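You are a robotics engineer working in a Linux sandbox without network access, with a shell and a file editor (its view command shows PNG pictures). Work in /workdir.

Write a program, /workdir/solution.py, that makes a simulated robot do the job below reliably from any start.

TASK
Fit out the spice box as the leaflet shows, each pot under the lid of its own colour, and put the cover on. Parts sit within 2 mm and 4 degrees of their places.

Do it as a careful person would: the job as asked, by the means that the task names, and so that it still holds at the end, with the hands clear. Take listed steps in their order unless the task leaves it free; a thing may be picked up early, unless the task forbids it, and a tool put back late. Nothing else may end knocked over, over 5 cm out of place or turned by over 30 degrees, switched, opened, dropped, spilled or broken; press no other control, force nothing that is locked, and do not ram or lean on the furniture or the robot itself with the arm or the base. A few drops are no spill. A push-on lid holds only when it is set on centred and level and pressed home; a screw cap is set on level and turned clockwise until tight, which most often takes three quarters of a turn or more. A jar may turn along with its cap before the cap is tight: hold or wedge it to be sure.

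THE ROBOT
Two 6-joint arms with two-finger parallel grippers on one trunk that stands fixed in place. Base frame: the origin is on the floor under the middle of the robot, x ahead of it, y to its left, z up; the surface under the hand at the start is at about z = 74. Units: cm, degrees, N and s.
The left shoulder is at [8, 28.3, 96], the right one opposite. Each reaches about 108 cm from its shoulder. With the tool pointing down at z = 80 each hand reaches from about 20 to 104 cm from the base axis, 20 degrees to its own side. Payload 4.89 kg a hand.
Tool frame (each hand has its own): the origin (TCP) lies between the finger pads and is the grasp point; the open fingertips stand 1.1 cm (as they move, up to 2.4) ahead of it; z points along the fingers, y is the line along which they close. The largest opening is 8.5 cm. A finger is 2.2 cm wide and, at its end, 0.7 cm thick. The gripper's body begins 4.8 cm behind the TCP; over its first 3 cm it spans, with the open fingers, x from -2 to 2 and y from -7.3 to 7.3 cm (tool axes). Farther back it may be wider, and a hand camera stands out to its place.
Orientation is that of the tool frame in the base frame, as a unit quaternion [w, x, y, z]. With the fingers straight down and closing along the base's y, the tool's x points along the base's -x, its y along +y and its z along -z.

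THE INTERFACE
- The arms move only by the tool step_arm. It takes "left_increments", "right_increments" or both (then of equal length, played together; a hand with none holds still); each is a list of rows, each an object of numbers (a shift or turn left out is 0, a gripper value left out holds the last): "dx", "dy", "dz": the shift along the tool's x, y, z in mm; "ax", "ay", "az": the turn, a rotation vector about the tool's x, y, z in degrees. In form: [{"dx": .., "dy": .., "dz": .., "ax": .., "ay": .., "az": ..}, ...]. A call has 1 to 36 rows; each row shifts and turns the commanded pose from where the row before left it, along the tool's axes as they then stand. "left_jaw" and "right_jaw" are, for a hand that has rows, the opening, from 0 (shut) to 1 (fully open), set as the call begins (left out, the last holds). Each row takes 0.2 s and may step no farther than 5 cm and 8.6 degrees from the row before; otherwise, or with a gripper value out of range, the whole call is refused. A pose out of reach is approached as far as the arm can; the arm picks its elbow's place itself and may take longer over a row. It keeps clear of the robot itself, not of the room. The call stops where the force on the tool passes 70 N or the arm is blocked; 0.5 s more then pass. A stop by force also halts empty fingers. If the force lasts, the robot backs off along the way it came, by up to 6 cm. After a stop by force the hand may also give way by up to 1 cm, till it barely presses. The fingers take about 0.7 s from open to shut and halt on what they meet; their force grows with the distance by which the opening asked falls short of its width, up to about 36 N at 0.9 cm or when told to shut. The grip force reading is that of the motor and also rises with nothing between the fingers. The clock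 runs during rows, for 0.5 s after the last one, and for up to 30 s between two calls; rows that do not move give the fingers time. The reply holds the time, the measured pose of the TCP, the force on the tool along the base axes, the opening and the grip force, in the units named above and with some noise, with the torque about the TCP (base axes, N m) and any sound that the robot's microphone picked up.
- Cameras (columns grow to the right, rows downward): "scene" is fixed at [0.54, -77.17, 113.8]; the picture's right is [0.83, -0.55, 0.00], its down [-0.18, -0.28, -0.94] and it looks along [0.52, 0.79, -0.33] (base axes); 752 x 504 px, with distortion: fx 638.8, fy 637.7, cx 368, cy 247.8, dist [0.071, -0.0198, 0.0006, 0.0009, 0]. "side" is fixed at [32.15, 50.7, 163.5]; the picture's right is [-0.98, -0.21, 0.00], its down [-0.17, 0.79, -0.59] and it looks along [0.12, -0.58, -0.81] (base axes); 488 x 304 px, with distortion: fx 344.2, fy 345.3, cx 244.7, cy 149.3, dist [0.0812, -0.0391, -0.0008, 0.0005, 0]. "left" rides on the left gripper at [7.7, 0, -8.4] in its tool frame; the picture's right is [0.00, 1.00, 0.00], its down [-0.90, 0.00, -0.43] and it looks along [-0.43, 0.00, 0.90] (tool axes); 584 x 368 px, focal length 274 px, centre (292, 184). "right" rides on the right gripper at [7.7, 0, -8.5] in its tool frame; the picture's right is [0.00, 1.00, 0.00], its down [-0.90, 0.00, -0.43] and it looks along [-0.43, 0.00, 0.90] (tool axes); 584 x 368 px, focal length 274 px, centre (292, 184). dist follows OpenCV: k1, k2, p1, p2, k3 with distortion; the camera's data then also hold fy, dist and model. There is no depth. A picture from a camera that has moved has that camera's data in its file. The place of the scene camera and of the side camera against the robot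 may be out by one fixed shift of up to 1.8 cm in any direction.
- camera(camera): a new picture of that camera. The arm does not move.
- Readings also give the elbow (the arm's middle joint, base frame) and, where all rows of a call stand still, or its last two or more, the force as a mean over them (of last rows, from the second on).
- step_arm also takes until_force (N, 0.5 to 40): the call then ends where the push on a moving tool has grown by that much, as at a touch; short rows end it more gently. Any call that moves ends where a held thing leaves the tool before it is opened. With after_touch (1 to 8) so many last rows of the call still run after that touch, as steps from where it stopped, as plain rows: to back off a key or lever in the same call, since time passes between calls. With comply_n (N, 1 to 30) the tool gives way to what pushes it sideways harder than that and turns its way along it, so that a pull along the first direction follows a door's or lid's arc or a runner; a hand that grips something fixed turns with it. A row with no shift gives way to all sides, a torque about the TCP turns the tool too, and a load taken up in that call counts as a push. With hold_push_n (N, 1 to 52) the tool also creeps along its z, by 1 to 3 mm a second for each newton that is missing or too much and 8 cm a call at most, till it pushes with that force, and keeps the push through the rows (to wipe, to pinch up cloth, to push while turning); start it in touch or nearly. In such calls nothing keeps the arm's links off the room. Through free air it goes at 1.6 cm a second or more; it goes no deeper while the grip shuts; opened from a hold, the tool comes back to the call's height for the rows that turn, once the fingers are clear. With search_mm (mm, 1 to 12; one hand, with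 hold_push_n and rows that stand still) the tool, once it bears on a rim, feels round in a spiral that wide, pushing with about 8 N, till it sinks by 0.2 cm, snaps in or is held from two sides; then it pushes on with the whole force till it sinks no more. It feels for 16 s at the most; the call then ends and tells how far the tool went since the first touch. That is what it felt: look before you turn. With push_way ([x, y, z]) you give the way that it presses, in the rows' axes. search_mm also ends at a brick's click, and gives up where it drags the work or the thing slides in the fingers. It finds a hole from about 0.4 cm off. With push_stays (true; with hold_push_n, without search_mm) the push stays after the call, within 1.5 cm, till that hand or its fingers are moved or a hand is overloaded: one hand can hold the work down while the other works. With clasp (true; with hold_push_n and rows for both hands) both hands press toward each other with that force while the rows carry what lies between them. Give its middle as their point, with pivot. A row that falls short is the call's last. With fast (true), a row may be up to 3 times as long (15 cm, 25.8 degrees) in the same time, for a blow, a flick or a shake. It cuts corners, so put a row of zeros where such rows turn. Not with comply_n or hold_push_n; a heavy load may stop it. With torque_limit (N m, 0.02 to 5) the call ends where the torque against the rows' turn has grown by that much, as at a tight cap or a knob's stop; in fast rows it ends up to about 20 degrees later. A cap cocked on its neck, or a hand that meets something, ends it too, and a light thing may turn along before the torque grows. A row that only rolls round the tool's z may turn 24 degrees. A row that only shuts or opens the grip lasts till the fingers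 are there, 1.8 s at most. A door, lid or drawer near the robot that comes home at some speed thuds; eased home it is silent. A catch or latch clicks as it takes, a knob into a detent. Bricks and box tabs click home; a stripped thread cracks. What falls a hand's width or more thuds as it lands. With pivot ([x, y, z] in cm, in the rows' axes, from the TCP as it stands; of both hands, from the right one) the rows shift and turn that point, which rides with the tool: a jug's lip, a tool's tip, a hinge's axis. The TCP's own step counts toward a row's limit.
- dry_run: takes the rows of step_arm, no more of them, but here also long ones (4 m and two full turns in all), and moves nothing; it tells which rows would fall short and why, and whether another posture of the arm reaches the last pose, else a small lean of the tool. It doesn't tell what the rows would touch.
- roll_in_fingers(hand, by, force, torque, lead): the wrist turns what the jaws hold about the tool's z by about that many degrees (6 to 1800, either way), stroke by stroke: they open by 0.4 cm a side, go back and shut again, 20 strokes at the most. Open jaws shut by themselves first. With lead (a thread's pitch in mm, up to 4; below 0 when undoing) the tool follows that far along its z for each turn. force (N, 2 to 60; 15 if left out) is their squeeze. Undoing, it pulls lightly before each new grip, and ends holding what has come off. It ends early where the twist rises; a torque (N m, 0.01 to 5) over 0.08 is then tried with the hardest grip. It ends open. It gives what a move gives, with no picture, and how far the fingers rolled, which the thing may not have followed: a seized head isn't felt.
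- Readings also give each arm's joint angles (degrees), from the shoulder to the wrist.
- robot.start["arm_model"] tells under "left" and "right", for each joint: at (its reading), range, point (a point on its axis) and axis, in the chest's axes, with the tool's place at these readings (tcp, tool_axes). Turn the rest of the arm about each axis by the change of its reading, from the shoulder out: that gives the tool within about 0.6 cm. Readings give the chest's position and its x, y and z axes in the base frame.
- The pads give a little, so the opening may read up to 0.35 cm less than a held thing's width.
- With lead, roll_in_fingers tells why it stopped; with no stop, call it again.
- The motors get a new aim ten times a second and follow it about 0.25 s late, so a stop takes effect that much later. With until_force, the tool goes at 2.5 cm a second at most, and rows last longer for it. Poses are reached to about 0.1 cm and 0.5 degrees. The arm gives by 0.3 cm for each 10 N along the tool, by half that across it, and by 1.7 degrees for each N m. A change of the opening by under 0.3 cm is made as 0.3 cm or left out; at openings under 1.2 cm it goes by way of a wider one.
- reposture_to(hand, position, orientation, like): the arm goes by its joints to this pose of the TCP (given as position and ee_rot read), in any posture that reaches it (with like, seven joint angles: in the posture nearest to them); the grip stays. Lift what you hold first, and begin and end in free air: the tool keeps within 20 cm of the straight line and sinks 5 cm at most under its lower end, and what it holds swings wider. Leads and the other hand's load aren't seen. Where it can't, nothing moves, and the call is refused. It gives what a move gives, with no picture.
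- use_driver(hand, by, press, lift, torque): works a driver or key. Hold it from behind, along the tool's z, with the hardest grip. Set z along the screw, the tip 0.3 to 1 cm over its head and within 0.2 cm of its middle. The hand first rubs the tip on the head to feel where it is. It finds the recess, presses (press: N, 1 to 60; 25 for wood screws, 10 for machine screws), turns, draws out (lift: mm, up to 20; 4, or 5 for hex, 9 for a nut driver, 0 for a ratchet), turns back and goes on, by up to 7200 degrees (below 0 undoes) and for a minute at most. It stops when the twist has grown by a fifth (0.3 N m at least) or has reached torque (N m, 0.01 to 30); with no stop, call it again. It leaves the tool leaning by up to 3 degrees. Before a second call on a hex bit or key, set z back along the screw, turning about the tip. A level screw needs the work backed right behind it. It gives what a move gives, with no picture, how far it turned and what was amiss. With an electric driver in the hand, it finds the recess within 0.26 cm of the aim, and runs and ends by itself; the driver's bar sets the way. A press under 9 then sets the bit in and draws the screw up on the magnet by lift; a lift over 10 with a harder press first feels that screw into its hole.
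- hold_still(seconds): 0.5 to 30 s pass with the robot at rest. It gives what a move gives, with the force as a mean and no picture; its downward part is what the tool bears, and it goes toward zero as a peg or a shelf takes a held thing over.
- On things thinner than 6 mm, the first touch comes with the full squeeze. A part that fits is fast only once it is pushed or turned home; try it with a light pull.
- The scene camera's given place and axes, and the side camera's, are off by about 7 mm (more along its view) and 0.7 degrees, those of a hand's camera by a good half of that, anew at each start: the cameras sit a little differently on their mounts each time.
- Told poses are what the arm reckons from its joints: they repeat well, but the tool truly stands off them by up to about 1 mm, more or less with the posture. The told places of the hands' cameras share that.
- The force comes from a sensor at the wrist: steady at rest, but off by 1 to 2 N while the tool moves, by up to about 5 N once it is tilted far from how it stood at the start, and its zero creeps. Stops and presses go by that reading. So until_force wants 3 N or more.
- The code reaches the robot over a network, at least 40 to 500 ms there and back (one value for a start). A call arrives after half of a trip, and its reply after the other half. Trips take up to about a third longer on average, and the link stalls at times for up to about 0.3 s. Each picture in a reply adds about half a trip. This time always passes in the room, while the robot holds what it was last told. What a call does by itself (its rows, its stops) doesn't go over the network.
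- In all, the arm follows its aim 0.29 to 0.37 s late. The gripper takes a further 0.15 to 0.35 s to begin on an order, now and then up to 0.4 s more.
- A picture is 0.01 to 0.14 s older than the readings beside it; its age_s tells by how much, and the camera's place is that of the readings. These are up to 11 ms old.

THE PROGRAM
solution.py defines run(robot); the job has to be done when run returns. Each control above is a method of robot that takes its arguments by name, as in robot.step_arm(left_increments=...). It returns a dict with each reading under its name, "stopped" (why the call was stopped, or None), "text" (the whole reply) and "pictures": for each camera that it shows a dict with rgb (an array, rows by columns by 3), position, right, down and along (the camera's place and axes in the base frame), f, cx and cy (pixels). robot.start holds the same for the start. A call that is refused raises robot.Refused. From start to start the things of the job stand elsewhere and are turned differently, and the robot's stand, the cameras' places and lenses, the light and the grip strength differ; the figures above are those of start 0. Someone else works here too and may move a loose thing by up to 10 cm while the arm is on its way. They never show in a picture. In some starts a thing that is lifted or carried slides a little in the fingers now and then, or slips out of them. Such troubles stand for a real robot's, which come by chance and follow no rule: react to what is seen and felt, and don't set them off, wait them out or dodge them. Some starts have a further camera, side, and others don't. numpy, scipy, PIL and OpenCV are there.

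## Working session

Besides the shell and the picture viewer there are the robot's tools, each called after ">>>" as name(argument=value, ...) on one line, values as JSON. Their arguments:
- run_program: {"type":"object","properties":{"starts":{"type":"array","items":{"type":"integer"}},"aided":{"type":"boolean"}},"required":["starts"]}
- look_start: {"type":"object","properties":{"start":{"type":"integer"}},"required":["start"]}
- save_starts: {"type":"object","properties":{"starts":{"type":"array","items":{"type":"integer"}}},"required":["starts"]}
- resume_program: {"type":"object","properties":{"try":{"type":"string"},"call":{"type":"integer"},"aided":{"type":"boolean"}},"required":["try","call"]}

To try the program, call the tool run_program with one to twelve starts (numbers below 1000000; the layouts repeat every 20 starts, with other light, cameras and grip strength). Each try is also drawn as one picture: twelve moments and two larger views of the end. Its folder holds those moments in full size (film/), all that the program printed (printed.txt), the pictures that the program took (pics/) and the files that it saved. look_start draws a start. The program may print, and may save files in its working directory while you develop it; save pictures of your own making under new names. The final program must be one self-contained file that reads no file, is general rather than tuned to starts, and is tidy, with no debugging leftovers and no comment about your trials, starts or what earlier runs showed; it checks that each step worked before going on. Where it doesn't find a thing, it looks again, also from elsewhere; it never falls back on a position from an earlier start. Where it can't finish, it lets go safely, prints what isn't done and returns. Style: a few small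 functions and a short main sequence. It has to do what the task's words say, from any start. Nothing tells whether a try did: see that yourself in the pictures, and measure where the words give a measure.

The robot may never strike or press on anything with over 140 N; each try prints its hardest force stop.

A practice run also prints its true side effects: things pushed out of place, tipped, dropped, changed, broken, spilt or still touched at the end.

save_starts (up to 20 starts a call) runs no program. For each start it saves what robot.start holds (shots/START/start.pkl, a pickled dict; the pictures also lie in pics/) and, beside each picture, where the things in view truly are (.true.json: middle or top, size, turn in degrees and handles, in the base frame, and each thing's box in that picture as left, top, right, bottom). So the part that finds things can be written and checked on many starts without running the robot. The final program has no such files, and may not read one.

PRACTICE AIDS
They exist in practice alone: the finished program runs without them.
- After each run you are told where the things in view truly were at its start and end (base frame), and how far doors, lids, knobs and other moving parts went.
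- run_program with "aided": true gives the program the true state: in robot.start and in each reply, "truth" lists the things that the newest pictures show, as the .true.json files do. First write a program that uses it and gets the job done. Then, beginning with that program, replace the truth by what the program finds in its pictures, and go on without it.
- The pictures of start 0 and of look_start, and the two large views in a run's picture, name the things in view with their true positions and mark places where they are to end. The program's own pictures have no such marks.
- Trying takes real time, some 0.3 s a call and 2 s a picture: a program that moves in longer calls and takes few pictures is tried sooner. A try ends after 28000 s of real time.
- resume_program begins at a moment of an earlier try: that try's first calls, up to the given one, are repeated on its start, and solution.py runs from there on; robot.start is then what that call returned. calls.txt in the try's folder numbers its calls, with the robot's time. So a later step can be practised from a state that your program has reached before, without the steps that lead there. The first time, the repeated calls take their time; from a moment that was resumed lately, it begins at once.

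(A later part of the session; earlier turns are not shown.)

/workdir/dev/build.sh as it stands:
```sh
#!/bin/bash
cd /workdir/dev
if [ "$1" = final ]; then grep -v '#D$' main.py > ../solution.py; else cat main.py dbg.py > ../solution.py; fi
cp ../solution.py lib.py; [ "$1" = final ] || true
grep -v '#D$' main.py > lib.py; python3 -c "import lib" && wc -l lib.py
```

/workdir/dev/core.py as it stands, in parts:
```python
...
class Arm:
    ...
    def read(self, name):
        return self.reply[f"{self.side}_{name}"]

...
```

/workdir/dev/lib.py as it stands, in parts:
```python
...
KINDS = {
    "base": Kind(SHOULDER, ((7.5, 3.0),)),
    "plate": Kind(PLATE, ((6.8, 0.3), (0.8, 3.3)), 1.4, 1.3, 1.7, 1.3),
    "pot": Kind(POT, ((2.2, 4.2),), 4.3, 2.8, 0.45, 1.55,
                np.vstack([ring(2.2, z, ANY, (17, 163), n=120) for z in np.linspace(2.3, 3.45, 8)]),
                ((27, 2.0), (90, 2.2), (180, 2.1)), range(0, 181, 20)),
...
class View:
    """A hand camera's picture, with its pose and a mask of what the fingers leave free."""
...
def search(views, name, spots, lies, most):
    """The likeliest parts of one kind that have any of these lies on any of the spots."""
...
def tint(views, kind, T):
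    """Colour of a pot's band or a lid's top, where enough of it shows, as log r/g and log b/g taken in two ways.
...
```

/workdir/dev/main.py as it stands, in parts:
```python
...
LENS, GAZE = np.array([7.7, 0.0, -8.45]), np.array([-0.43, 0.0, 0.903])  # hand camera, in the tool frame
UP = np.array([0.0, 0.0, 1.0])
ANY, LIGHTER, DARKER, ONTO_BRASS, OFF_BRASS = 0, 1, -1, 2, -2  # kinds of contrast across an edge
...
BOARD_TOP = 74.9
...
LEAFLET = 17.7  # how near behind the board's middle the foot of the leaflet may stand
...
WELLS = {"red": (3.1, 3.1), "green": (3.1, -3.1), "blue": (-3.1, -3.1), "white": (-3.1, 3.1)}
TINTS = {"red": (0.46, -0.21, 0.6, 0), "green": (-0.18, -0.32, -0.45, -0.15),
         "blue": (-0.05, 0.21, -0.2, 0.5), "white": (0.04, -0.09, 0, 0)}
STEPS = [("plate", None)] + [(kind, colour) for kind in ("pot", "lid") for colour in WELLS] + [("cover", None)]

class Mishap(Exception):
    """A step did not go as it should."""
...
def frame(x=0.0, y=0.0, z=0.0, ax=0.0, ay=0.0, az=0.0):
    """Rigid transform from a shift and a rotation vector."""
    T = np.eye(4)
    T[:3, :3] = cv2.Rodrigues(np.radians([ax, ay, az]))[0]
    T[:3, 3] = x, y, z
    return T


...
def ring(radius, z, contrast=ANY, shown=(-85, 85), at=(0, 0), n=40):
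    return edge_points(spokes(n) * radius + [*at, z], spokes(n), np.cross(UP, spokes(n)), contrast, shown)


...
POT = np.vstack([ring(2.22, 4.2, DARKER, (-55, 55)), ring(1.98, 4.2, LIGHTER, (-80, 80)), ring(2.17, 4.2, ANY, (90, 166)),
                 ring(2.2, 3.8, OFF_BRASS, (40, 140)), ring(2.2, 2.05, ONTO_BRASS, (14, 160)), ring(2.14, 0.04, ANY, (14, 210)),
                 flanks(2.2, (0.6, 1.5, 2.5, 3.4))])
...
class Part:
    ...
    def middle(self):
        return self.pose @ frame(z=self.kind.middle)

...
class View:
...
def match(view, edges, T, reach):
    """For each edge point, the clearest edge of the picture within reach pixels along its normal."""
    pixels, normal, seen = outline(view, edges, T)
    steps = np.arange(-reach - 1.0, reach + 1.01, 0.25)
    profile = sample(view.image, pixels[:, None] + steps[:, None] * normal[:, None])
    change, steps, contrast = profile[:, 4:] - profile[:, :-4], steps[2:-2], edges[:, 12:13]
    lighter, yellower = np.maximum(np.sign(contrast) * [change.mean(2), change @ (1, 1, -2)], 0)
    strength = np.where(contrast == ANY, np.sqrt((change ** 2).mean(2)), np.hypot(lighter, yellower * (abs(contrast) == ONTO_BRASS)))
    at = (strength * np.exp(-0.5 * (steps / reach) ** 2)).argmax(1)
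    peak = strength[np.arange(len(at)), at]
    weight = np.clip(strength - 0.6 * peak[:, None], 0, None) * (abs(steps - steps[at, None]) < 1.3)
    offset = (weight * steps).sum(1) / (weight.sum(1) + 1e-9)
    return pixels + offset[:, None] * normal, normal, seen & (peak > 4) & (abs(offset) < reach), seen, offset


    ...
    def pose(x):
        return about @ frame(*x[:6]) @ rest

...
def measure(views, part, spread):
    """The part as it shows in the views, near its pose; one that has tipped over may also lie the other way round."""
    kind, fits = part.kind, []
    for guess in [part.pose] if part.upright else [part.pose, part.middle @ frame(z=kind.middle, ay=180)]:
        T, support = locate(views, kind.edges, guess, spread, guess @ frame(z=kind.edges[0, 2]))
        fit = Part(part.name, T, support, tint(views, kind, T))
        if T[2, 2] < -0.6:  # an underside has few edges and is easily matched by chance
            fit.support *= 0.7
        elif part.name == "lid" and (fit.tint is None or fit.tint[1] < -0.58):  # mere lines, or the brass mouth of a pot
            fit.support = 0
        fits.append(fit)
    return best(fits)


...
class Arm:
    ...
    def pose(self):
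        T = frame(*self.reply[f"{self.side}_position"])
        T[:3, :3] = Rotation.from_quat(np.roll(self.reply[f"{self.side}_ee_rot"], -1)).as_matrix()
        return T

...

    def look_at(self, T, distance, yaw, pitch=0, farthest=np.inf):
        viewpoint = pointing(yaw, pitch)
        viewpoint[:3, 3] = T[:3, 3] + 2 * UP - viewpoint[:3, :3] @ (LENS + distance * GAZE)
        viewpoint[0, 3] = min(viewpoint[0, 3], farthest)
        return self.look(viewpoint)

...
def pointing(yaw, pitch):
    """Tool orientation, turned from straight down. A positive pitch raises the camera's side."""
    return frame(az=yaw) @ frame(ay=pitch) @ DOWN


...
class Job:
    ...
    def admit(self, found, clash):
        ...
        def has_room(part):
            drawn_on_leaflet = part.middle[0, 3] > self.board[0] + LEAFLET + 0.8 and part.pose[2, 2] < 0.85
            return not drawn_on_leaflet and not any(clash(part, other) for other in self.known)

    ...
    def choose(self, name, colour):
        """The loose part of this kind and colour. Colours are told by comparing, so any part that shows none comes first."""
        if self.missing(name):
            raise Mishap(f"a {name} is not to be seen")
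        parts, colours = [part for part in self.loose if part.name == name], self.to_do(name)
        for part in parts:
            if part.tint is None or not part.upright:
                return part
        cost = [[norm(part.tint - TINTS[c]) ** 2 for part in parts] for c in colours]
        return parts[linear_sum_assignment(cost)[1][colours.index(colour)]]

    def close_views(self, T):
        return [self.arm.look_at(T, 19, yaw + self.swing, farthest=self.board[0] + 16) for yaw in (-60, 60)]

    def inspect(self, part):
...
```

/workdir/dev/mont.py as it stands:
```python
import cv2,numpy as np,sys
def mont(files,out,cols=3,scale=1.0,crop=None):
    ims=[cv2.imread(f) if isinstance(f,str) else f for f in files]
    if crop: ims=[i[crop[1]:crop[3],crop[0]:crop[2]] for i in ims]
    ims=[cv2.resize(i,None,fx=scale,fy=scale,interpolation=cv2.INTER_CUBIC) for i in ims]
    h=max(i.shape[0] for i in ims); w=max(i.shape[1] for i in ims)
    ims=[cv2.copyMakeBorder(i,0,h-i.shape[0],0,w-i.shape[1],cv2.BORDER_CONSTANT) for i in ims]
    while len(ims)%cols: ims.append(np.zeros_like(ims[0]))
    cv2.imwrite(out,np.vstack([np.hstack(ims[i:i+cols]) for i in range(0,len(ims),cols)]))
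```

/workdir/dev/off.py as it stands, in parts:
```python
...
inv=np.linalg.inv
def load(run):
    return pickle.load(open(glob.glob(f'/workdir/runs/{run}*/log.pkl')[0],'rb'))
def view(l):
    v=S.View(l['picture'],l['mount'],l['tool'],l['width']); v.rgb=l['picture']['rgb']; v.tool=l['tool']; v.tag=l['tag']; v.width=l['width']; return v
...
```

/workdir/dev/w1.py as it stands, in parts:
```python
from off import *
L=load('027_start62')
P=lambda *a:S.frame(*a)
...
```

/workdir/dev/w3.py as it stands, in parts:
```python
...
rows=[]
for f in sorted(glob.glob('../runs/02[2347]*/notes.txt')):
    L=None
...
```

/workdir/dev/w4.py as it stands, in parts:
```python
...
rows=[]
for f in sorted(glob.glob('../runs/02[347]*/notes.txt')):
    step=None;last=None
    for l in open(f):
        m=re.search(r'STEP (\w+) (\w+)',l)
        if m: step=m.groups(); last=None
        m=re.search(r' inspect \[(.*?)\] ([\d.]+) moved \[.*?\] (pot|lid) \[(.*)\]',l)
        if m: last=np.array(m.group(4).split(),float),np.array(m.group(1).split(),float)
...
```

```bash
cd /workdir/dev; ls -t *.py | head -12; grep -l TINT.pkl *.py; cat > w5.py <<'E'
from off import *
import re
D=pickle.load(open('TINT.pkl','rb'))
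out=[]
for d in D:
    V=[]
    for w in d['views']:
        v=S.View.__new__(S.View); v.image=cv2.GaussianBlur(w['rgb'].astype(np.float32),(0,0),0.6); v.free=w['free']; v.pose=w['pose']; v.focal=w['focal']; v.centre=w['centre']; V.append(v)
    t=S.tint(V,S.KINDS[d['name']],d['T'])
    if t is not None: out.append((d['name'],d['colour'],d['kind'],d['run'],d['p'],t))
pickle.dump(out,open('T4.pkl','wb'))
for n in('pot','lid'):
  for c in S.TINTS:
    for k in sorted({o[2] for o in out}):
        a=np.array([o[5] for o in out if o[:3]==(n,c,k)])
        if len(a): print(n,c,k,len(a),np.median(a,0),a.min(0),a.max(0))
E
python3 w5.py
```

```text
w4.py
w3.py
w2.py
w1.py
lib.py
main.py
final_v8.py
e4.py
main_v8.py
slips2.py
e3.py
e2.py
c2.py
c3.py
c8.py
pot red close 31 [ 0.57 -0.18  0.89  0.14] [ 0.31 -0.55  0.55 -0.13] [0.97 0.15 1.39 0.42]
pot red survey 57 [ 0.5  -0.18  0.64 -0.01] [ 0.26 -0.32  0.37 -0.16] [0.8  0.07 1.12 0.18]
pot green close 23 [-0.28 -0.31 -0.69 -0.15] [-0.49 -0.42 -0.99 -0.31] [-0.08 -0.14 -0.32 -0.07]
pot green survey 73 [-0.23 -0.27 -0.45 -0.18] [-0.42 -0.43 -0.77 -0.33] [-0.02 -0.14 -0.17 -0.07]
pot blue close 31 [-0.08  0.29 -0.32  0.8 ] [-0.28 -0.09 -0.59  0.47] [ 0.11  0.47 -0.08  0.96]
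pot blue survey 109 [-0.06  0.27 -0.22  0.59] [-0.24 -0.01 -0.4   0.26] [ 0.06  0.35 -0.01  0.72]
pot white close 32 [ 0.06 -0.1  -0.01  0.01] [-0.01 -0.32 -0.02 -0.06] [ 0.14 -0.04  0.03  0.06]
pot white survey 98 [ 0.03 -0.07 -0.01  0.01] [-0.04 -0.24 -0.03 -0.04] [0.1  0.04 0.02 0.05]
lid red close 39 [ 0.48 -0.23  0.33 -0.04] [ 0.18 -0.3   0.11 -0.11] [ 0.55 -0.11  0.4  -0.01]
lid red survey 118 [ 0.46 -0.25  0.21 -0.06] [ 0.34 -0.33  0.13 -0.12] [ 0.57 -0.2   0.29 -0.03]
lid green close 34 [-0.15 -0.35 -0.17 -0.11] [-0.21 -0.46 -0.21 -0.16] [-0.04 -0.27 -0.08 -0.08]
lid green survey 154 [-0.13 -0.32 -0.11 -0.09] [-0.22 -0.44 -0.15 -0.17] [-0.08 -0.27 -0.05 -0.05]
lid blue close 40 [-0.06  0.2  -0.11  0.22] [-0.09  0.11 -0.15  0.13] [ 0.02  0.26 -0.04  0.29]
lid blue survey 169 [-0.06  0.2  -0.06  0.14] [-0.11  0.09 -0.09  0.06] [ 0.04  0.26 -0.01  0.21]
lid white close 27 [ 0.04 -0.12  0.01 -0.03] [-0.01 -0.16 -0.01 -0.06] [ 0.1  -0.    0.04  0.  ]
lid white survey 164 [ 0.04 -0.11  0.01 -0.02] [-0.04 -0.18 -0.01 -0.04] [ 0.13 -0.    0.03  0.  ]
```

```bash
cd /workdir/dev; cat > w6.py <<'E'
from off import *
import itertools
O=pickle.load(open('T4.pkl','rb'))
C=list(S.TINTS)
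def ev(P,label):
    print(label)
    for n in('pot','lid'):
        for c in C:
            a=np.array([o[5] for o in O if o[:2]==(n,c)])
            cost=np.array([((a-P[n][k])**2).sum(1) for k in C]).T
            ex=cost-cost.min(1,keepdims=True)
            print('  ',n,c,len(a),'own excess',np.percentile(ex[:,C.index(c)],[50,95,99,100]).round(2),'as others (min)',{k:round(float(ex[:,i].min()),2) for i,k in enumerate(C) if k!=c})
ev({'pot':S.TINTS,'lid':S.TINTS},'shared')
P={'pot':dict(red=(.45,-.2,.55,0),green=(-.2,-.3,-.4,-.15),blue=(-.05,.2,-.2,.5),white=(.04,-.1,0,0)),
   'lid':dict(red=(.42,-.22,.2,-.05),green=(-.14,-.33,-.12,-.1),blue=(-.06,.2,-.07,.15),white=(.04,-.1,0,0))}
ev(P,'own')
E
python3 w6.py
```

```text
shared
   pot red 88 own excess [0. 0. 0. 0.] as others (min) {'green': 0.82, 'blue': 0.64, 'white': 0.08}
   pot green 96 own excess [0.   0.   0.   0.01] as others (min) {'red': 0.75, 'blue': 0.45, 'white': 0.0}
   pot blue 140 own excess [0.   0.   0.03 0.07] as others (min) {'red': 0.59, 'green': 0.42, 'white': 0.0}
   pot white 130 own excess [0. 0. 0. 0.] as others (min) {'red': 0.41, 'green': 0.25, 'blue': 0.3}
   lid red 157 own excess [0.   0.   0.08 0.3 ] as others (min) {'green': 0.47, 'blue': 0.5, 'white': 0.0}
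   lid green 188 own excess [0.   0.05 0.06 0.07] as others (min) {'red': 0.64, 'blue': 0.49, 'white': 0.0}
   lid blue 209 own excess [0.02 0.13 0.16 0.2 ] as others (min) {'red': 0.64, 'green': 0.37, 'white': 0.0}
   lid white 191 own excess [0. 0. 0. 0.] as others (min) {'red': 0.44, 'green': 0.29, 'blue': 0.33}
own
   pot red 88 own excess [0. 0. 0. 0.] as others (min) {'green': 0.78, 'blue': 0.66, 'white': 0.11}
   pot green 96 own excess [0. 0. 0. 0.] as others (min) {'red': 0.67, 'blue': 0.45, 'white': 0.0}
   pot blue 140 own excess [0.   0.   0.03 0.07] as others (min) {'red': 0.51, 'green': 0.37, 'white': 0.0}
   pot white 130 own excess [0. 0. 0. 0.] as others (min) {'red': 0.35, 'green': 0.21, 'blue': 0.29}
   lid red 157 own excess [0.   0.   0.   0.04] as others (min) {'green': 0.17, 'blue': 0.19, 'white': 0.0}
   lid green 188 own excess [0. 0. 0. 0.] as others (min) {'red': 0.3, 'blue': 0.28, 'white': 0.06}
   lid blue 209 own excess [0. 0. 0. 0.] as others (min) {'red': 0.31, 'green': 0.22, 'white': 0.02}
   lid white 191 own excess [0. 0. 0. 0.] as others (min) {'red': 0.11, 'green': 0.08, 'blue': 0.06}
```

```bash
cd /workdir/dev; cat > w7.py <<'E'
from off import *
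import itertools,re
O=pickle.load(open('T4.pkl','rb'))
# add the tints logged live
for f in sorted(glob.glob('../runs/02[347]*/notes.txt')):
    step=None;last=None
    for l in open(f):
        m=re.search(r'STEP (\w+) (\w+)',l)
        if m: step=m.groups(); last=None
        m=re.search(r' inspect \[(.*?)\] ([\d.]+) moved \[.*?\] (pot|lid) \[(.*)\]',l)
        if m: last=np.array(m.group(4).split(),float)
        if ' grip ' in l and last is not None and step and step[1]!='None' and not('027_start62' in f and step[0]=='pot'):
            O.append((*step,'close',f[8:19],0,last)); last=None
C=list(S.TINTS)
def ev(P,label):
    print(label)
    for n in('pot','lid'):
        for c in C:
          for kind in('close','survey'):
            a=np.array([o[5] for o in O if o[:3]==(n,c,kind)])
            cost=np.sqrt([((a-P[n][k])**2).sum(1) for k in C]).T
            ex=cost/cost.min(1,keepdims=True)
            print('  ',n,c,kind,len(a),'own ratio',np.percentile(ex[:,C.index(c)],[95,99,100]).round(2),'as others (min)',{k:round(float(ex[:,i].min()),2) for i,k in enumerate(C) if k!=c})
        # worst pairwise swap margin within a run
        worst=[]
        for run in {o[3] for o in O}:
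            for c1,c2 in itertools.combinations(C,2):
                A=[o[5] for o in O if o[3]==run and o[:2]==(n,c1)];B=[o[5] for o in O if o[3]==run and o[:2]==(n,c2)]
                if A and B:
                    d=np.subtract(P[n][c1],P[n][c2]); worst.append(((min(np.dot(A,d))-max(np.dot(B,d)))/(d@d),c1,c2,run))
        print('  swap margins',[(round(float(w[0]),2),*w[1:]) for w in sorted(worst)[:4]])
ev({'pot':S.TINTS,'lid':S.TINTS},'shared')
P={'pot':dict(red=(.45,-.2,.55,0),green=(-.2,-.3,-.4,-.15),blue=(-.05,.2,-.2,.5),white=(.04,-.1,0,0)),
   'lid':dict(red=(.42,-.22,.2,-.05),green=(-.14,-.33,-.12,-.1),blue=(-.06,.2,-.07,.15),white=(.04,-.1,0,0))}
ev(P,'own')
E
python3 w7.py
```

```text
shared
   pot red close 50 own ratio [1. 1. 1.] as others (min) {'green': 2.31, 'blue': 1.93, 'white': 1.76}
   pot red survey 57 own ratio [1. 1. 1.] as others (min) {'green': 2.89, 'blue': 2.65, 'white': 1.32}
   pot green close 42 own ratio [1. 1. 1.] as others (min) {'red': 2.99, 'blue': 2.07, 'white': 1.56}
   pot green survey 73 own ratio [1.   1.01 1.05] as others (min) {'red': 2.9, 'blue': 2.65, 'white': 1.0}
   pot blue close 50 own ratio [1. 1. 1.] as others (min) {'red': 2.52, 'green': 2.0, 'white': 1.34}
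   pot blue survey 109 own ratio [1.   1.27 1.4 ] as others (min) {'red': 2.96, 'green': 2.49, 'white': 1.0}
   pot white close 50 own ratio [1. 1. 1.] as others (min) {'red': 2.75, 'green': 2.24, 'blue': 3.08}
   pot white survey 98 own ratio [1. 1. 1.] as others (min) {'red': 4.92, 'green': 3.38, 'blue': 4.4}
  swap margins [(0.35, 'blue', 'white', '014_start40'), (0.38, 'blue', 'white', '016_start40'), (0.49, 'green', 'white', '014_start37'), (0.57, 'green', 'white', '013_start28')]
   lid red close 57 own ratio [1.   2.51 3.11] as others (min) {'green': 2.47, 'blue': 2.5, 'white': 1.0}
   lid red survey 118 own ratio [1.   1.18 1.38] as others (min) {'green': 1.97, 'blue': 2.13, 'white': 1.0}
   lid green close 53 own ratio [1.3  2.07 2.11] as others (min) {'red': 2.62, 'blue': 2.38, 'white': 1.0}
   lid green survey 154 own ratio [1.28 1.3  1.33] as others (min) {'red': 2.24, 'blue': 2.2, 'white': 1.0}
   lid blue close 58 own ratio [1.59 1.69 1.75] as others (min) {'red': 2.66, 'green': 2.04, 'white': 1.0}
   lid blue survey 169 own ratio [1.65 2.04 2.35] as others (min) {'red': 2.44, 'green': 1.93, 'white': 1.0}
   lid white close 43 own ratio [1. 1. 1.] as others (min) {'red': 5.4, 'green': 4.51, 'blue': 5.82}
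   lid white survey 164 own ratio [1. 1. 1.] as others (min) {'red': 5.41, 'green': 4.75, 'blue': 5.67}
  swap margins [(0.22, 'blue', 'white', '020_start53'), (0.25, 'blue', 'white', '022_start61'), (0.27, 'red', 'green', '020_start53'), (0.27, 'red', 'blue', '020_start53')]
own
   pot red close 50 own ratio [1. 1. 1.] as others (min) {'green': 2.16, 'blue': 1.86, 'white': 1.7}
   pot red survey 57 own ratio [1. 1. 1.] as others (min) {'green': 2.64, 'blue': 2.57, 'white': 1.53}
   pot green close 42 own ratio [1. 1. 1.] as others (min) {'red': 2.76, 'blue': 1.94, 'white': 1.56}
   pot green survey 73 own ratio [1. 1. 1.] as others (min) {'red': 2.94, 'blue': 2.59, 'white': 1.03}
   pot blue close 50 own ratio [1. 1. 1.] as others (min) {'red': 2.46, 'green': 1.98, 'white': 1.38}
   pot blue survey 109 own ratio [1.   1.23 1.36] as others (min) {'red': 2.76, 'green': 2.35, 'white': 1.0}
   pot white close 50 own ratio [1. 1. 1.] as others (min) {'red': 2.67, 'green': 2.22, 'blue': 3.17}
   pot white survey 98 own ratio [1. 1. 1.] as others (min) {'red': 4.93, 'green': 3.36, 'blue': 4.12}
  swap margins [(0.35, 'blue', 'white', '014_start40'), (0.38, 'blue', 'white', '016_start40'), (0.53, 'green', 'white', '014_start37'), (0.6, 'blue', 'white', '022_start61')]
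   lid red close 57 own ratio [1.   1.22 1.5 ] as others (min) {'green': 2.42, 'blue': 2.38, 'white': 1.0}
   lid red survey 118 own ratio [1. 1. 1.] as others (min) {'green': 4.24, 'blue': 4.84, 'white': 3.29}
   lid green close 53 own ratio [1. 1. 1.] as others (min) {'red': 3.57, 'blue': 3.33, 'white': 1.33}
   lid green survey 154 own ratio [1. 1. 1.] as others (min) {'red': 4.53, 'blue': 4.99, 'white': 2.76}
   lid blue close 58 own ratio [1. 1. 1.] as others (min) {'red': 5.21, 'green': 4.26, 'white': 2.16}
   lid blue survey 169 own ratio [1. 1. 1.] as others (min) {'red': 3.66, 'green': 3.19, 'white': 1.39}
   lid white close 43 own ratio [1. 1. 1.] as others (min) {'red': 3.24, 'green': 2.53, 'blue': 2.49}
   lid white survey 164 own ratio [1. 1. 1.] as others (min) {'red': 2.98, 'green': 2.94, 'blue': 2.75}
  swap margins [(0.4, 'blue', 'white', '020_start53'), (0.48, 'red', 'blue', '020_start53'), (0.5, 'blue', 'white', '022_start61'), (0.54, 'red', 'white', '023_start73')]
```

```bash
cd /workdir/dev; grep -v '#D$' main.py > lib_old.py; python3 - <<'E'
s=open('main.py').read()
def rep(a,b):
    global s
    assert s.count(a)==1,a
    s=s.replace(a,b)
rep('''TINTS = {"red": (0.46, -0.21, 0.6, 0), "green": (-0.18, -0.32, -0.45, -0.15),
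         "blue": (-0.05, 0.21, -0.2, 0.5), "white": (0.04, -0.09, 0, 0)}
''','''TINTS = {"pot": {"red": (0.45, -0.2, 0.55, 0), "green": (-0.2, -0.3, -0.4, -0.15),
                 "blue": (-0.05, 0.2, -0.2, 0.5), "white": (0.04, -0.1, 0, 0)},
         "lid": {"red": (0.42, -0.22, 0.2, -0.05), "green": (-0.14, -0.33, -0.12, -0.1),
                 "blue": (-0.06, 0.2, -0.07, 0.15), "white": (0.04, -0.1, 0, 0)}}
''')
rep('''        cost = [[norm(part.tint - TINTS[c]) ** 2 for part in parts] for c in colours]
        return parts[linear_sum_assignment(cost)[1][colours.index(colour)]]
''','''        misfit = {c: norm([part.tint - tint for part in parts], axis=1) for c, tint in TINTS[name].items()}
        i = linear_sum_assignment([misfit[c] ** 2 for c in colours])[1][colours.index(colour)]
        if misfit[colour][i] > 1.8 * min(row[i] for row in misfit.values()):
            raise Mishap(f"no {name} looks {colour}")
        return parts[i]
''')
rep("ring(2.14, 0.04, ANY, (14, 210))","ring(2.14, 0.04, ANY, (14, 262))")
rep('''    change, steps, contrast = profile[:, 4:] - profile[:, :-4], steps[2:-2], edges[:, 12:13]
''','''    change, steps, contrast = profile[:, 4:] - profile[:, :-4], steps[2:-2], edges[:, 12:13]
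    if T[2, 2] < 0.96:  # brass is only sure to be bright while it faces up
        contrast = np.where(abs(contrast) == LIGHTER, ANY, contrast)
''')
rep("fit.support *= 0.7","fit.support *= 0.8")
rep('''    def look_at(self, T, distance, yaw, pitch=0, farthest=np.inf):
        viewpoint = pointing(yaw, pitch)
        viewpoint[:3, 3] = T[:3, 3] + 2 * UP - viewpoint[:3, :3] @ (LENS + distance * GAZE)
        viewpoint[0, 3] = min(viewpoint[0, 3], farthest)
''','''    def look_at(self, T, distance, yaw, pitch=0, lean=0):
        viewpoint = frame(ay=-lean) @ pointing(yaw, pitch)
        viewpoint[:3, 3] = T[:3, 3] + 2 * UP - viewpoint[:3, :3] @ (LENS + distance * GAZE)
''')
rep('''        return [self.arm.look_at(T, 19, yaw + self.swing, farthest=self.board[0] + 16) for yaw in (-60, 60)]
''','''        """Two views of a spot; one behind the board is seen from over the board, clear of the leaflet."""
        behind = max(0, T[0, 3] - self.board[0] - 16)
        return [self.arm.look_at(T, 19 + behind, yaw + self.swing, lean=3.3 * behind) for yaw in (-60, 60)]
''')
rep('''            drawn_on_leaflet = part.middle[0, 3] > self.board[0] + LEAFLET + 0.8 and part.pose[2, 2] < 0.85
''','''            on_table = part.pose[2, 2] > 0.9 and part.pose[2, 3] < BOARD_TOP - 0.4
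            drawn_on_leaflet = part.middle[0, 3] > self.board[0] + LEAFLET + 0.8 and not on_table
''')
open('main.py','w').write(s)
E
./build.sh; cat > w8.py <<'E'
from off import *
import re,sys
import lib_old as O
name=sys.argv[1]
for f in sorted(glob.glob('../runs/02[2347]*/notes.txt')):
    L=None
    for l in open(f):
        m=re.search(r' p(\d+) +inspect \[(.*?)\] ([\d.]+) moved \[(.*?)\] '+name+' (.*)',l)
        if not m: continue
        v=np.array(m.group(2).split(),float); T=S.frame(*v); s=float(m.group(3)); i=int(m.group(1))
        if T[2,2]>0.98 and s>0.5: continue
        if '027_start62' in f and i>150: continue
        if L is None: L=pickle.load(open(f.replace('notes.txt','log.pkl'),'rb'))
        V=[view(L[i-1]),view(L[i])]
        G=T@inv(S.frame(*np.array(m.group(4).split(),float)))
        if np.linalg.norm((G-T)[:3,3])>0.8: G=T
        r=[M.measure(V,M.Part(name,G),(.3,.3,.3,6,6,3)) for M in (O,S)]
        d=lambda p:f'{p.middle[:3,3].round(1)} {int(np.degrees(np.arccos(p.pose[2,2])))} {p.support:.2f}'
        print(f[8:19],i,d(r[0]),'->',d(r[1]) if np.linalg.norm((r[0].pose-r[1].pose)[:3,3])>0.12 else f'{r[1].support:.2f}',flush=True)
E
(python3 w8.py pot > w8a.txt & python3 w8.py lid > w8b.txt; wait); cat w8a.txt; echo; cat w8b.txt
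```

```text
849 lib.py
022_start50 39 [32.4  4.7 77. ] 0 0.43 -> 0.43
022_start54 41 [42.  27.7 77. ] 0 0.46 -> 0.46
022_start59 63 [ 46.7 -14.2  77.2] 88 0.65 -> 0.65
022_start59 65 [ 46.7 -14.2  77.2] 88 0.65 -> 0.69
022_start59 86 [65.1  9.  76.5] 68 0.26 -> 0.26
022_start59 106 [56.6 33.6 76.5] 16 0.83 -> 0.78
022_start63 45 [33.7 33.1 76.7] 24 0.77 -> 0.73
023_start62 39 [68.5  1.6 76.8] 25 0.79 -> 0.71
023_start65 40 [43.9 28.6 76.6] 15 0.79 -> 0.79
023_start68 27 [29.9  3.4 77.2] 83 0.49 -> 0.49
023_start68 29 [ 29.6 -18.7  76.9] 27 0.54 -> 0.82
023_start68 37 [ 29.6 -18.7  76.8] 27 0.52 -> 0.80
023_start68 51 [ 29.6 -18.7  76.8] 26 0.68 -> 0.82
023_start68 53 [ 29.6 -18.7  76.9] 26 0.68 -> 0.84
023_start73 48 [59.5  7.5 76.8] 23 0.79 -> 0.90
024_start64 69 [65.2  8.3 76.9] 88 0.67 -> 0.59
024_start67 50 [ 59.2 -25.3  77.5] 96 0.27 -> 0.23
024_start67 79 [60.   0.8 76.9] 83 0.42 -> [60.  -0.1 76.9] 84 0.45
024_start67 81 [60.   5.3 77.2] 101 0.38 -> 0.38
024_start67 83 [94.3 22.2 77.5] 167 0.22 -> [94.2 22.1 77.7] 167 0.18
024_start67 85 [82.2  3.5 78.3] 31 0.92 -> 0.90
024_start67 110 [57.8  3.4 76.9] 87 0.25 -> [57.9  3.  76.8] 86 0.27
024_start67 112 [ 59.7 -19.2  76.4] 28 0.25 -> 0.27
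024_start67 139 [66.4 -2.7 77.2] 89 0.80 -> 0.83
024_start70 65 [47.4  8.1 78.3] 98 0.27 -> [47.6  8.2 78.1] 100 0.25
024_start70 133 [ 42.5 -25.7  77.2] 88 0.55 -> 0.64
027_start36 63 [39.5 -5.1 76.9] 24 0.86 -> 0.89
027_start36 69 [44.3 33.1 76.8] 23 0.78 -> 0.73
027_start62 72 [63.2 -8.8 76.9] 178 0.50 -> 0.61
027_start62 74 [31.5  8.5 78.2] 100 0.22 -> 0.21
027_start62 76 [63.2 -8.8 76.8] 178 0.49 -> 0.61
027_start62 78 [63.2 -8.8 76.9] 177 0.49 -> 0.57
027_start62 80 [63.2 -8.8 76.9] 178 0.51 -> 0.64
027_start62 82 [63.1 -8.8 77. ] 179 0.47 -> 0.60
027_start62 96 [63.2 -8.8 77. ] 179 0.46 -> 0.59
027_start62 98 [63.2 -8.8 76.9] 179 0.48 -> 0.55
027_start62 110 [68.7  1.7 76.7] 22 0.85 -> 0.73
027_start62 137 [63.2 -8.7 76.9] 178 0.53 -> 0.61
027_start62 139 [63.1 -8.7 76.9] 178 0.52 -> 0.63
027_start68 27 [29.9 -2.1 77.3] 80 0.41 -> 0.41
027_start68 29 [29.9  3.5 77.2] 82 0.49 -> 0.49
027_start68 31 [ 29.5 -18.6  76.6] 18 0.39 -> [ 29.6 -18.7  76.8] 26 0.81
027_start68 33 [ 29.6 -18.7  76.9] 27 0.50 -> 0.78
027_start68 35 [ 29.7 -18.7  76.7] 23 0.45 -> [ 29.6 -18.7  76.8] 26 0.76
027_start68 37 [29.8  1.8 77.2] 83 0.46 -> 0.47
027_start68 39 [ 29.5 -18.8  76.5] 163 0.48 -> [ 29.6 -18.7  76.8] 24 0.77
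027_start68 44 [60.4  3.  76.4] 76 0.27 -> 0.27
027_start68 63 [ 29.6 -18.7  76.8] 26 0.67 -> 0.83
027_start68 82 [ 29.7 -18.7  76.6] 24 0.47 -> [ 29.6 -18.7  76.9] 26 0.83
027_start68 84 [ 29.6 -18.7  76.6] 22 0.40 -> [ 29.5 -18.7  76.7] 22 0.71
027_start68 86 [27.9  5.4 77.3] 95 0.31 -> 0.31
027_start68 88 [ 29.6 -18.7  76.6] 23 0.45 -> [ 29.6 -18.7  76.8] 25 0.77
027_start68 90 [26.9  0.5 77.3] 108 0.31 -> 0.28
027_start68 92 [68.4 19.6 76.5] 147 0.25 -> 0.26
027_start68 94 [74.6 16.4 78. ] 126 0.51 -> 0.53
027_start68 96 [69.4 18.9 75.2] 20 0.25 -> 0.31
027_start68 98 [74.4 16.5 77.7] 119 0.53 -> [74.4 16.5 78. ] 124 0.43
027_start68 100 [69.4 18.9 75.3] 26 0.24 -> 0.27
027_start68 102 [69.5 18.9 76.8] 177 0.24 -> 0.25
027_start68 119 [ 29.7 -18.7  76.7] 20 0.37 -> [ 29.6 -18.7  76.8] 26 0.80
027_start68 121 [ 29.7 -18.6  76.7] 19 0.39 -> [ 29.6 -18.7  76.8] 26 0.78
027_start68 123 [ 29.6 -18.7  76.9] 27 0.51 -> 0.79
027_start68 125 [ 29.7 -18.6  76.6] 19 0.33 -> [ 29.6 -18.7  76.8] 26 0.80
027_start68 127 [29.9 -3.  77.1] 81 0.38 -> 0.38
027_start68 129 [75.9 -0.2 76.9] 171 0.47 -> 0.42
027_start68 151 [ 29.6 -18.7  76.9] 26 0.67 -> 0.79
027_start68 153 [ 29.6 -18.7  76.8] 26 0.69 -> 0.82

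022_start54 27 [51.9 43.5 74.8] 18 0.69 -> 0.70
022_start54 73 [51.9 43.5 74.9] 17 0.69 -> 0.70
022_start54 79 [ 46.1 -32.2  75.2] 27 0.80 -> 0.84
022_start55 27 [57.6 38.4 74.7] 18 0.72 -> 0.71
022_start55 61 [57.6 38.4 74.8] 18 0.73 -> 0.69
022_start57 82 [56.5 32.6 75. ] 23 0.75 -> 0.78
022_start58 84 [ 35.9 -27.8  75.2] 22 0.82 -> 0.88
022_start60 27 [ 35.4 -37.6  75.2] 24 0.80 -> 0.82
022_start60 66 [ 35.4 -37.6  75.2] 24 0.79 -> 0.83
022_start61 27 [ 57.3 -37.3  75.4] 28 0.75 -> 0.81
022_start61 79 [ 57.3 -37.4  75.3] 27 0.75 -> 0.81
023_start61 27 [ 57.3 -37.3  75.4] 28 0.74 -> 0.82
023_start61 75 [ 57.3 -37.4  75.4] 27 0.75 -> 0.80
023_start62 73 [ 43.2 -32.9  75. ] 20 0.82 -> 0.85
023_start67 69 [ 60.3 -19.7  75.3] 27 0.85 -> 0.91
023_start71 73 [ 30.4 -26.   75.3] 28 0.79 -> 0.78
023_start73 27 [ 65.8 -37.4  75.4] 27 0.61 -> 0.68
023_start73 66 [ 65.8 -37.5  75.3] 26 0.63 -> 0.72
024_start64 125 [72.8  8.6 76.3] 63 0.00 -> [73.3  8.2 76.3] 110 0.43
024_start64 127 [72.8  8.4 76.5] 117 0.00 -> [72.9  8.  76.9] 111 0.44
024_start64 142 [70.4 32.9 77.4] 60 0.49 -> [71.1 32.3 77. ] 104 0.54
024_start64 144 [68.7 32.6 76. ] 52 0.21 -> [68.4 32.4 76.3] 60 0.32
024_start64 146 [70.9 15.3 76.4] 44 0.24 -> [70.7 15.3 76.3] 53 0.32
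024_start64 148 [69.8 22.7 75.6] 55 0.23 -> [69.7 22.5 76. ] 53 0.29
024_start64 150 [72.7  8.6 76.8] 66 0.37 -> [72.6  8.5 76.6] 61 0.36
024_start64 152 [55.8  7.2 81.1] 9 0.40 -> 0.40
024_start64 154 [50.1  1.5 76.1] 19 0.38 -> 0.37
024_start64 168 [69.3 32.3 75.9] 68 0.45 -> [69.1 31.7 75.5] 70 0.52
024_start64 170 [71.8 18.4 76.1] 109 0.40 -> [72.4 18.6 76. ] 62 0.00
024_start64 172 [71.8 18.7 76. ] 110 0.40 -> [72.4 18.8 75.9] 60 0.00
024_start64 187 [72.1 32.8 76.7] 65 0.52 -> [71.8 32.8 77. ] 113 0.51
024_start64 189 [69.7 32.6 76.2] 65 0.37 -> [69.5 32.4 76.2] 71 0.49
024_start64 191 [71.8 13.1 77.2] 57 0.45 -> [71.9 12.8 76.6] 63 0.43
024_start64 193 [71.6 31.9 76.3] 116 0.45 -> [71.8 32.  76.2] 115 0.56
024_start64 195 [72.7 10.  76.6] 60 0.46 -> [72.6  9.4 77.2] 116 0.00
024_start64 197 [72.6  9.4 77.1] 63 0.00 -> [72.6  9.5 77.2] 62 0.00
024_start64 212 [71.9 32.3 76.3] 59 0.47 -> [71.8 32.6 76.5] 55 0.41
024_start64 214 [71.9 32.6 76.2] 54 0.51 -> [72.1 32.5 76.3] 54 0.51
024_start64 229 [71.5 32.3 76.5] 51 0.46 -> [71.1 32.7 76.1] 45 0.31
024_start64 231 [72.  32.5 76.8] 108 0.52 -> [71.8 32.5 76.9] 107 0.52
024_start64 233 [72.4 19.5 76.9] 61 0.66 -> 0.61
024_start64 235 [72.5 19.7 76.9] 61 0.00 -> [72.5 19.8 76.9] 61 0.00
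024_start64 250 [70.5 32.8 76.2] 61 0.42 -> 0.50
024_start64 252 [70.8 27.4 76.2] 59 0.34 -> [71.2 26.9 75.9] 63 0.54
024_start64 254 [70.1 32.3 76.2] 68 0.00 -> [70.6 32.4 76. ] 65 0.48
024_start64 256 [70.8 32.7 75.2] 55 0.33 -> [71.  32.6 74.9] 60 0.39
024_start64 258 [70.5 33.2 76.3] 66 0.33 -> [70.4 33.3 76.1] 62 0.41
024_start64 260 [71.2 30.5 75.7] 63 0.00 -> [71.3 30.6 75.6] 64 0.00
024_start64 262 [71.8 30.9 75.5] 109 0.46 -> 0.46
024_start64 276 [72.7 32.9 76.4] 56 0.41 -> [73.6 33.1 76.8] 113 0.41
024_start64 278 [72.2 18.6 77.2] 67 0.39 -> [71.8 18.1 77.4] 69 0.43
024_start64 280 [72.5 32.1 76.3] 113 0.00 -> [72.4 32.1 76.8] 114 0.00
024_start64 282 [71.7 32.1 76.2] 65 0.00 -> [71.5 31.8 76.4] 64 0.00
024_start64 284 [73.5 21.2 76.7] 60 0.00 -> [74.2 21.5 77.2] 116 0.44
024_start64 286 [74.  21.1 77.5] 120 0.00 -> [74.  21.2 77.4] 118 0.53
024_start64 301 [73.5 20.1 76.3] 60 0.00 -> [74.2 19.5 76.6] 116 0.53
024_start64 303 [73.4 19.8 76.3] 59 0.00 -> [73.2 20.2 76.8] 58 0.00
024_start64 318 [71.9 33.1 75.7] 65 0.00 -> [71.8 33.  75.6] 62 0.53
024_start64 320 [71.9 32.9 75.2] 59 0.45 -> [72.  32.4 75.4] 59 0.51
024_start64 322 [72.7 32.8 75.5] 114 0.00 -> [71.9 32.5 75.5] 59 0.51
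024_start64 337 [72.3 33.6 76.5] 64 0.40 -> [72.3 33.4 76.4] 116 0.00
024_start64 339 [73.7 32.8 76.5] 54 0.43 -> [73.6 32.7 76.1] 57 0.41
024_start64 341 [74.3 19.6 76.5] 55 0.52 -> 0.00
024_start64 343 [75.6 19.3 75.7] 115 0.53 -> [75.1 19.5 75.5] 57 0.00
024_start64 382 [ 63.1 -48.7  74.8] 15 0.09 -> 0.09
024_start64 384 [55.9  7.1 81.5] 10 0.36 -> 0.36
024_start64 386 [50.1  1.6 76.3] 13 0.32 -> 0.32
024_start67 193 [ 60.3 -19.7  75.3] 27 0.83 -> 0.88
024_start70 169 [66.8 27.  75.3] 63 0.00 -> 0.00
024_start70 171 [63.6 12.  75. ] 19 0.92 -> 0.92
024_start70 173 [63.6 12.  75. ] 19 0.93 -> 0.92
027_start55 27 [57.6 38.4 74.8] 19 0.74 -> [57.6 38.4 74.9] 16 0.71
027_start55 29 [57.6 38.4 74.8] 19 0.76 -> 0.73
```

```bash
cd /workdir/dev; python3 - <<'E'
s=open('main.py').read()
def rep(a,b):
    global s
    assert s.count(a)==1,a
    s=s.replace(a,b)
rep('''            on_table = part.pose[2, 2] > 0.9 and part.pose[2, 3] < BOARD_TOP - 0.4
            drawn_on_leaflet = part.middle[0, 3] > self.board[0] + LEAFLET + 0.8 and not on_table
''','''            stands = part.pose[2, 2] > 0.8 and part.pose[2, 3] < BOARD_TOP + 0.35
            drawn_on_leaflet = not stands and part.middle[0, 3] > self.board[0] + LEAFLET - 0.7
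''')
open('main.py','w').write(s)
E
./build.sh; cp main.py main_v9.py; (timeout 550 python3 e4.py '022*' > e4a.txt &  timeout 550 python3 e4.py '023*' > e4b.txt; wait); cat e4a.txt e4b.txt | sed 's/np.float64//g'; cat main.py dbg.py far.txt > ../solution.py
```

```text
849 lib.py
022_start50 10 false [] asked [] unknown [] wrong []
022_start52 10 false [] asked [('lid', (0.55), True)] unknown [] wrong []
022_start54 10 false [] asked [] unknown [] wrong []
022_start55 10 false [] asked [] unknown [] wrong []
022_start57 10 false [] asked [] unknown [] wrong []
022_start58 10 false [] asked [] unknown [] wrong []
022_start59 10 false [] asked [] unknown [] wrong []
022_start60 10 false [] asked [] unknown [] wrong []
022_start61 10 false [] asked [] unknown [] wrong []
022_start63 10 false [] asked [] unknown [] wrong []
023_start61 10 false [] asked [('lid', (0.55), True), ('lid', (0.54), True)] unknown [] wrong []
023_start62 10 false [] asked [] unknown [] wrong []
023_start64 10 false [] asked [] unknown [] wrong []
023_start65 10 false [] asked [] unknown [] wrong []
023_start66 10 false [] asked [] unknown [] wrong []
023_start67 10 false [] asked [] unknown [] wrong []
023_start68 10 false [] asked [('pot', (0.53), True)] unknown [] wrong []
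023_start69 10 false [] asked [] unknown [] wrong []
023_start71 10 false [] asked [] unknown [] wrong []
023_start73 10 false [] asked [] unknown [] wrong []
```

>>> run_program(starts=[62,68,28], aided=true)

```text
start 62: the program ran to its end; ended at 1094 s after 470 calls; force stops 0; side effects: none; picture: runs/028_start62/film.png
truly, at the start (base frame, cm): well plate middle [63.4, 35.7, 76.5], turned -40.0 degrees; red spice pot middle [38.6, -4.4, 77.0], turned -109.0 degrees; red pot lid middle [58.9, 22.2, 76.0], turned 148.0 degrees; green spice pot middle [68.4, 1.6, 76.8], turned 2.0 degrees; green pot lid middle [50.8, -21.2, 76.0], turned -57.0 degrees; blue spice pot middle [42.3, 14.7, 77.0], turned 46.0 degrees; blue pot lid middle [43.1, -33.1, 75.7], turned 2.0 degrees; white spice pot middle [59.6, -11.3, 77.0], turned -86.0 degrees; white pot lid middle [50.2, 34.5, 76.0], turned 70.0 degrees; spice box cover middle [65.4, -28.5, 78.2], turned -90.0 degrees; spice box base middle [53.5, 5.0, 76.4], turned -90.0 degrees; spice box leaflet middle [85.8, 7.5, 87.3], turned -86.0 degrees; blue felt board middle [51.5, 5.0, 74.4], turned -90.0 degrees
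truly, at the end (base frame, cm): well plate middle [53.5, 5.0, 78.2], turned 0.0 degrees; red spice pot middle [56.6, 8.1, 77.4], turned -41.0 degrees; red pot lid middle [56.7, 8.1, 80.0], turned 148.0 degrees; green spice pot middle [56.6, 1.9, 77.4], turned -43.0 degrees; green pot lid middle [56.6, 1.9, 80.0], turned -57.0 degrees; blue spice pot middle [50.4, 2.0, 77.4], turned 90.0 degrees; blue pot lid middle [50.4, 2.0, 80.0], turned 7.0 degrees; white spice pot middle [50.4, 8.1, 77.4], turned -132.0 degrees; white pot lid middle [50.5, 8.1, 80.0], turned 131.0 degrees; spice box cover middle [53.5, 5.0, 80.7], turned -90.0 degrees; red pill case middle [43.0, 67.5, 74.9], turned 90.0 degrees; brass paperweight middle [52.0, 67.5, 74.8], turned 100.0 degrees; brown mailer right inner wall middle [48.0, 75.4, 74.1], turned to 0.0 degrees (shut 90.0, open 0.0); green trinket case middle [62.0, 71.0, 74.8], turned -96.0 degrees; brown mailer right wall top middle [48.0, 78.5, 74.1], turned to 0.0 degrees (shut 90.0, open 0.0); brown mailer right outer wall middle [48.0, 81.8, 74.1], turned to -0.0 degrees (shut 90.0, open 0.0)
truly, parts that move: brown mailer right inner wall turns from 90 (shut) to 0 (open) degrees: 0 at the start, 0 to 0 on the way, 0 at the end; brown mailer right wall top turns from 90 (shut) to 0 (open) degrees: 0 at the start, 0 to 0 on the way, 0 at the end; brown mailer right outer wall turns from 90 (shut) to 0 (open) degrees: -0 at the start, -0 to -0 on the way, -0 at the end
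the right hand was held up: stopped in row 5 (right hand): the held thing left the tool; the commanded pose is now the measured one; looking again
The spice box is fitted out and covered.

start 68: the program ran to its end; ended at 843 s after 420 calls; force stops 0; side effects: none; picture: runs/028_start68/film.png
truly, at the start (base frame, cm): well plate middle [49.3, 36.5, 76.5], turned -17.0 degrees; red spice pot middle [29.6, -18.8, 76.8], turned 66.0 degrees; red pot lid middle [31.5, 27.5, 76.0], turned 156.0 degrees; green spice pot middle [44.9, -18.3, 77.0], turned 86.0 degrees; green pot lid middle [31.5, -33.2, 76.0], turned 0.0 degrees; blue spice pot middle [31.1, 16.0, 77.0], turned -77.0 degrees; blue pot lid middle [43.4, -36.6, 76.0], turned 77.0 degrees; white spice pot middle [61.7, 4.7, 77.0], turned -165.0 degrees; white pot lid middle [35.1, 3.4, 76.0], turned -151.0 degrees; spice box cover middle [58.9, -21.3, 78.4], turned 73.0 degrees; spice box leaflet middle [83.6, -1.2, 87.3], turned -91.0 degrees; spice box base middle [48.5, 0.0, 76.4], turned -90.0 degrees; blue felt board middle [46.5, 0.0, 74.4], turned -90.0 degrees
truly, at the end (base frame, cm): well plate middle [48.5, 0.0, 78.2], turned 0.0 degrees; red spice pot middle [51.6, 3.1, 77.4], turned 109.0 degrees; red pot lid middle [51.6, 3.1, 80.0], turned 156.0 degrees; green spice pot middle [51.6, -3.0, 77.4], turned 42.0 degrees; green pot lid middle [51.6, -3.0, 80.0], turned 0.0 degrees; blue spice pot middle [45.4, -3.1, 77.4], turned -32.0 degrees; blue pot lid middle [45.4, -3.0, 80.0], turned 76.0 degrees; white spice pot middle [45.4, 3.1, 77.4], turned 149.0 degrees; white pot lid middle [45.4, 3.2, 80.0], turned -151.0 degrees; spice box cover middle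 [48.5, 0.0, 80.7], turned 90.0 degrees
truly, parts that move: brown mailer right inner wall turns from 90 (shut) to 0 (open) degrees: 0 at the start, 0 to 0 on the way, 0 at the end
The spice box is fitted out and covered.

start 28: the program ran to its end; ended at 1048 s after 492 calls; force stops 0; side effects: none; picture: runs/028_start28/film.png
truly, at the start (base frame, cm): well plate middle [49.3, 36.5, 76.5], turned -17.0 degrees; red spice pot middle [29.6, -18.8, 76.8], turned 66.0 degrees; red pot lid middle [31.5, 27.5, 76.0], turned 156.0 degrees; green spice pot middle [44.9, -18.3, 77.0], turned 86.0 degrees; green pot lid middle [31.5, -33.2, 76.0], turned 0.0 degrees; blue spice pot middle [31.1, 16.0, 77.0], turned -77.0 degrees; blue pot lid middle [43.4, -36.6, 76.0], turned 77.0 degrees; white spice pot middle [61.7, 4.7, 77.0], turned -165.0 degrees; white pot lid middle [35.1, 3.4, 76.0], turned -151.0 degrees; spice box cover middle [58.9, -21.3, 78.4], turned 73.0 degrees; spice box base middle [48.5, 0.0, 76.4], turned -90.0 degrees; blue felt board middle [46.5, 0.0, 74.4], turned -90.0 degrees; green trinket case middle [57.0, 66.0, 74.8], turned -96.0 degrees; spice box leaflet middle [83.6, -1.2, 87.3], turned -91.0 degrees
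truly, at the end (base frame, cm): well plate middle [48.5, 0.0, 78.2], turned 0.0 degrees; red spice pot middle [51.6, 3.0, 77.4], turned 108.0 degrees; red pot lid middle [51.6, 3.1, 80.0], turned 155.0 degrees; green spice pot middle [51.6, -3.1, 77.4], turned 42.0 degrees; green pot lid middle [51.5, -3.1, 80.0], turned -1.0 degrees; blue spice pot middle [45.4, -3.0, 77.4], turned -33.0 degrees; blue pot lid middle [45.4, -2.9, 80.0], turned 78.0 degrees; white spice pot middle [45.4, 3.1, 77.4], turned 148.0 degrees; white pot lid middle [45.4, 3.2, 80.0], turned -151.0 degrees; spice box cover middle [48.5, 0.0, 80.7], turned 90.0 degrees
truly, parts that move: brown mailer right inner wall turns from 90 (shut) to 0 (open) degrees: 0 at the start, 0 to 0 on the way, 0 at the end
The spice box is fitted out and covered.
```

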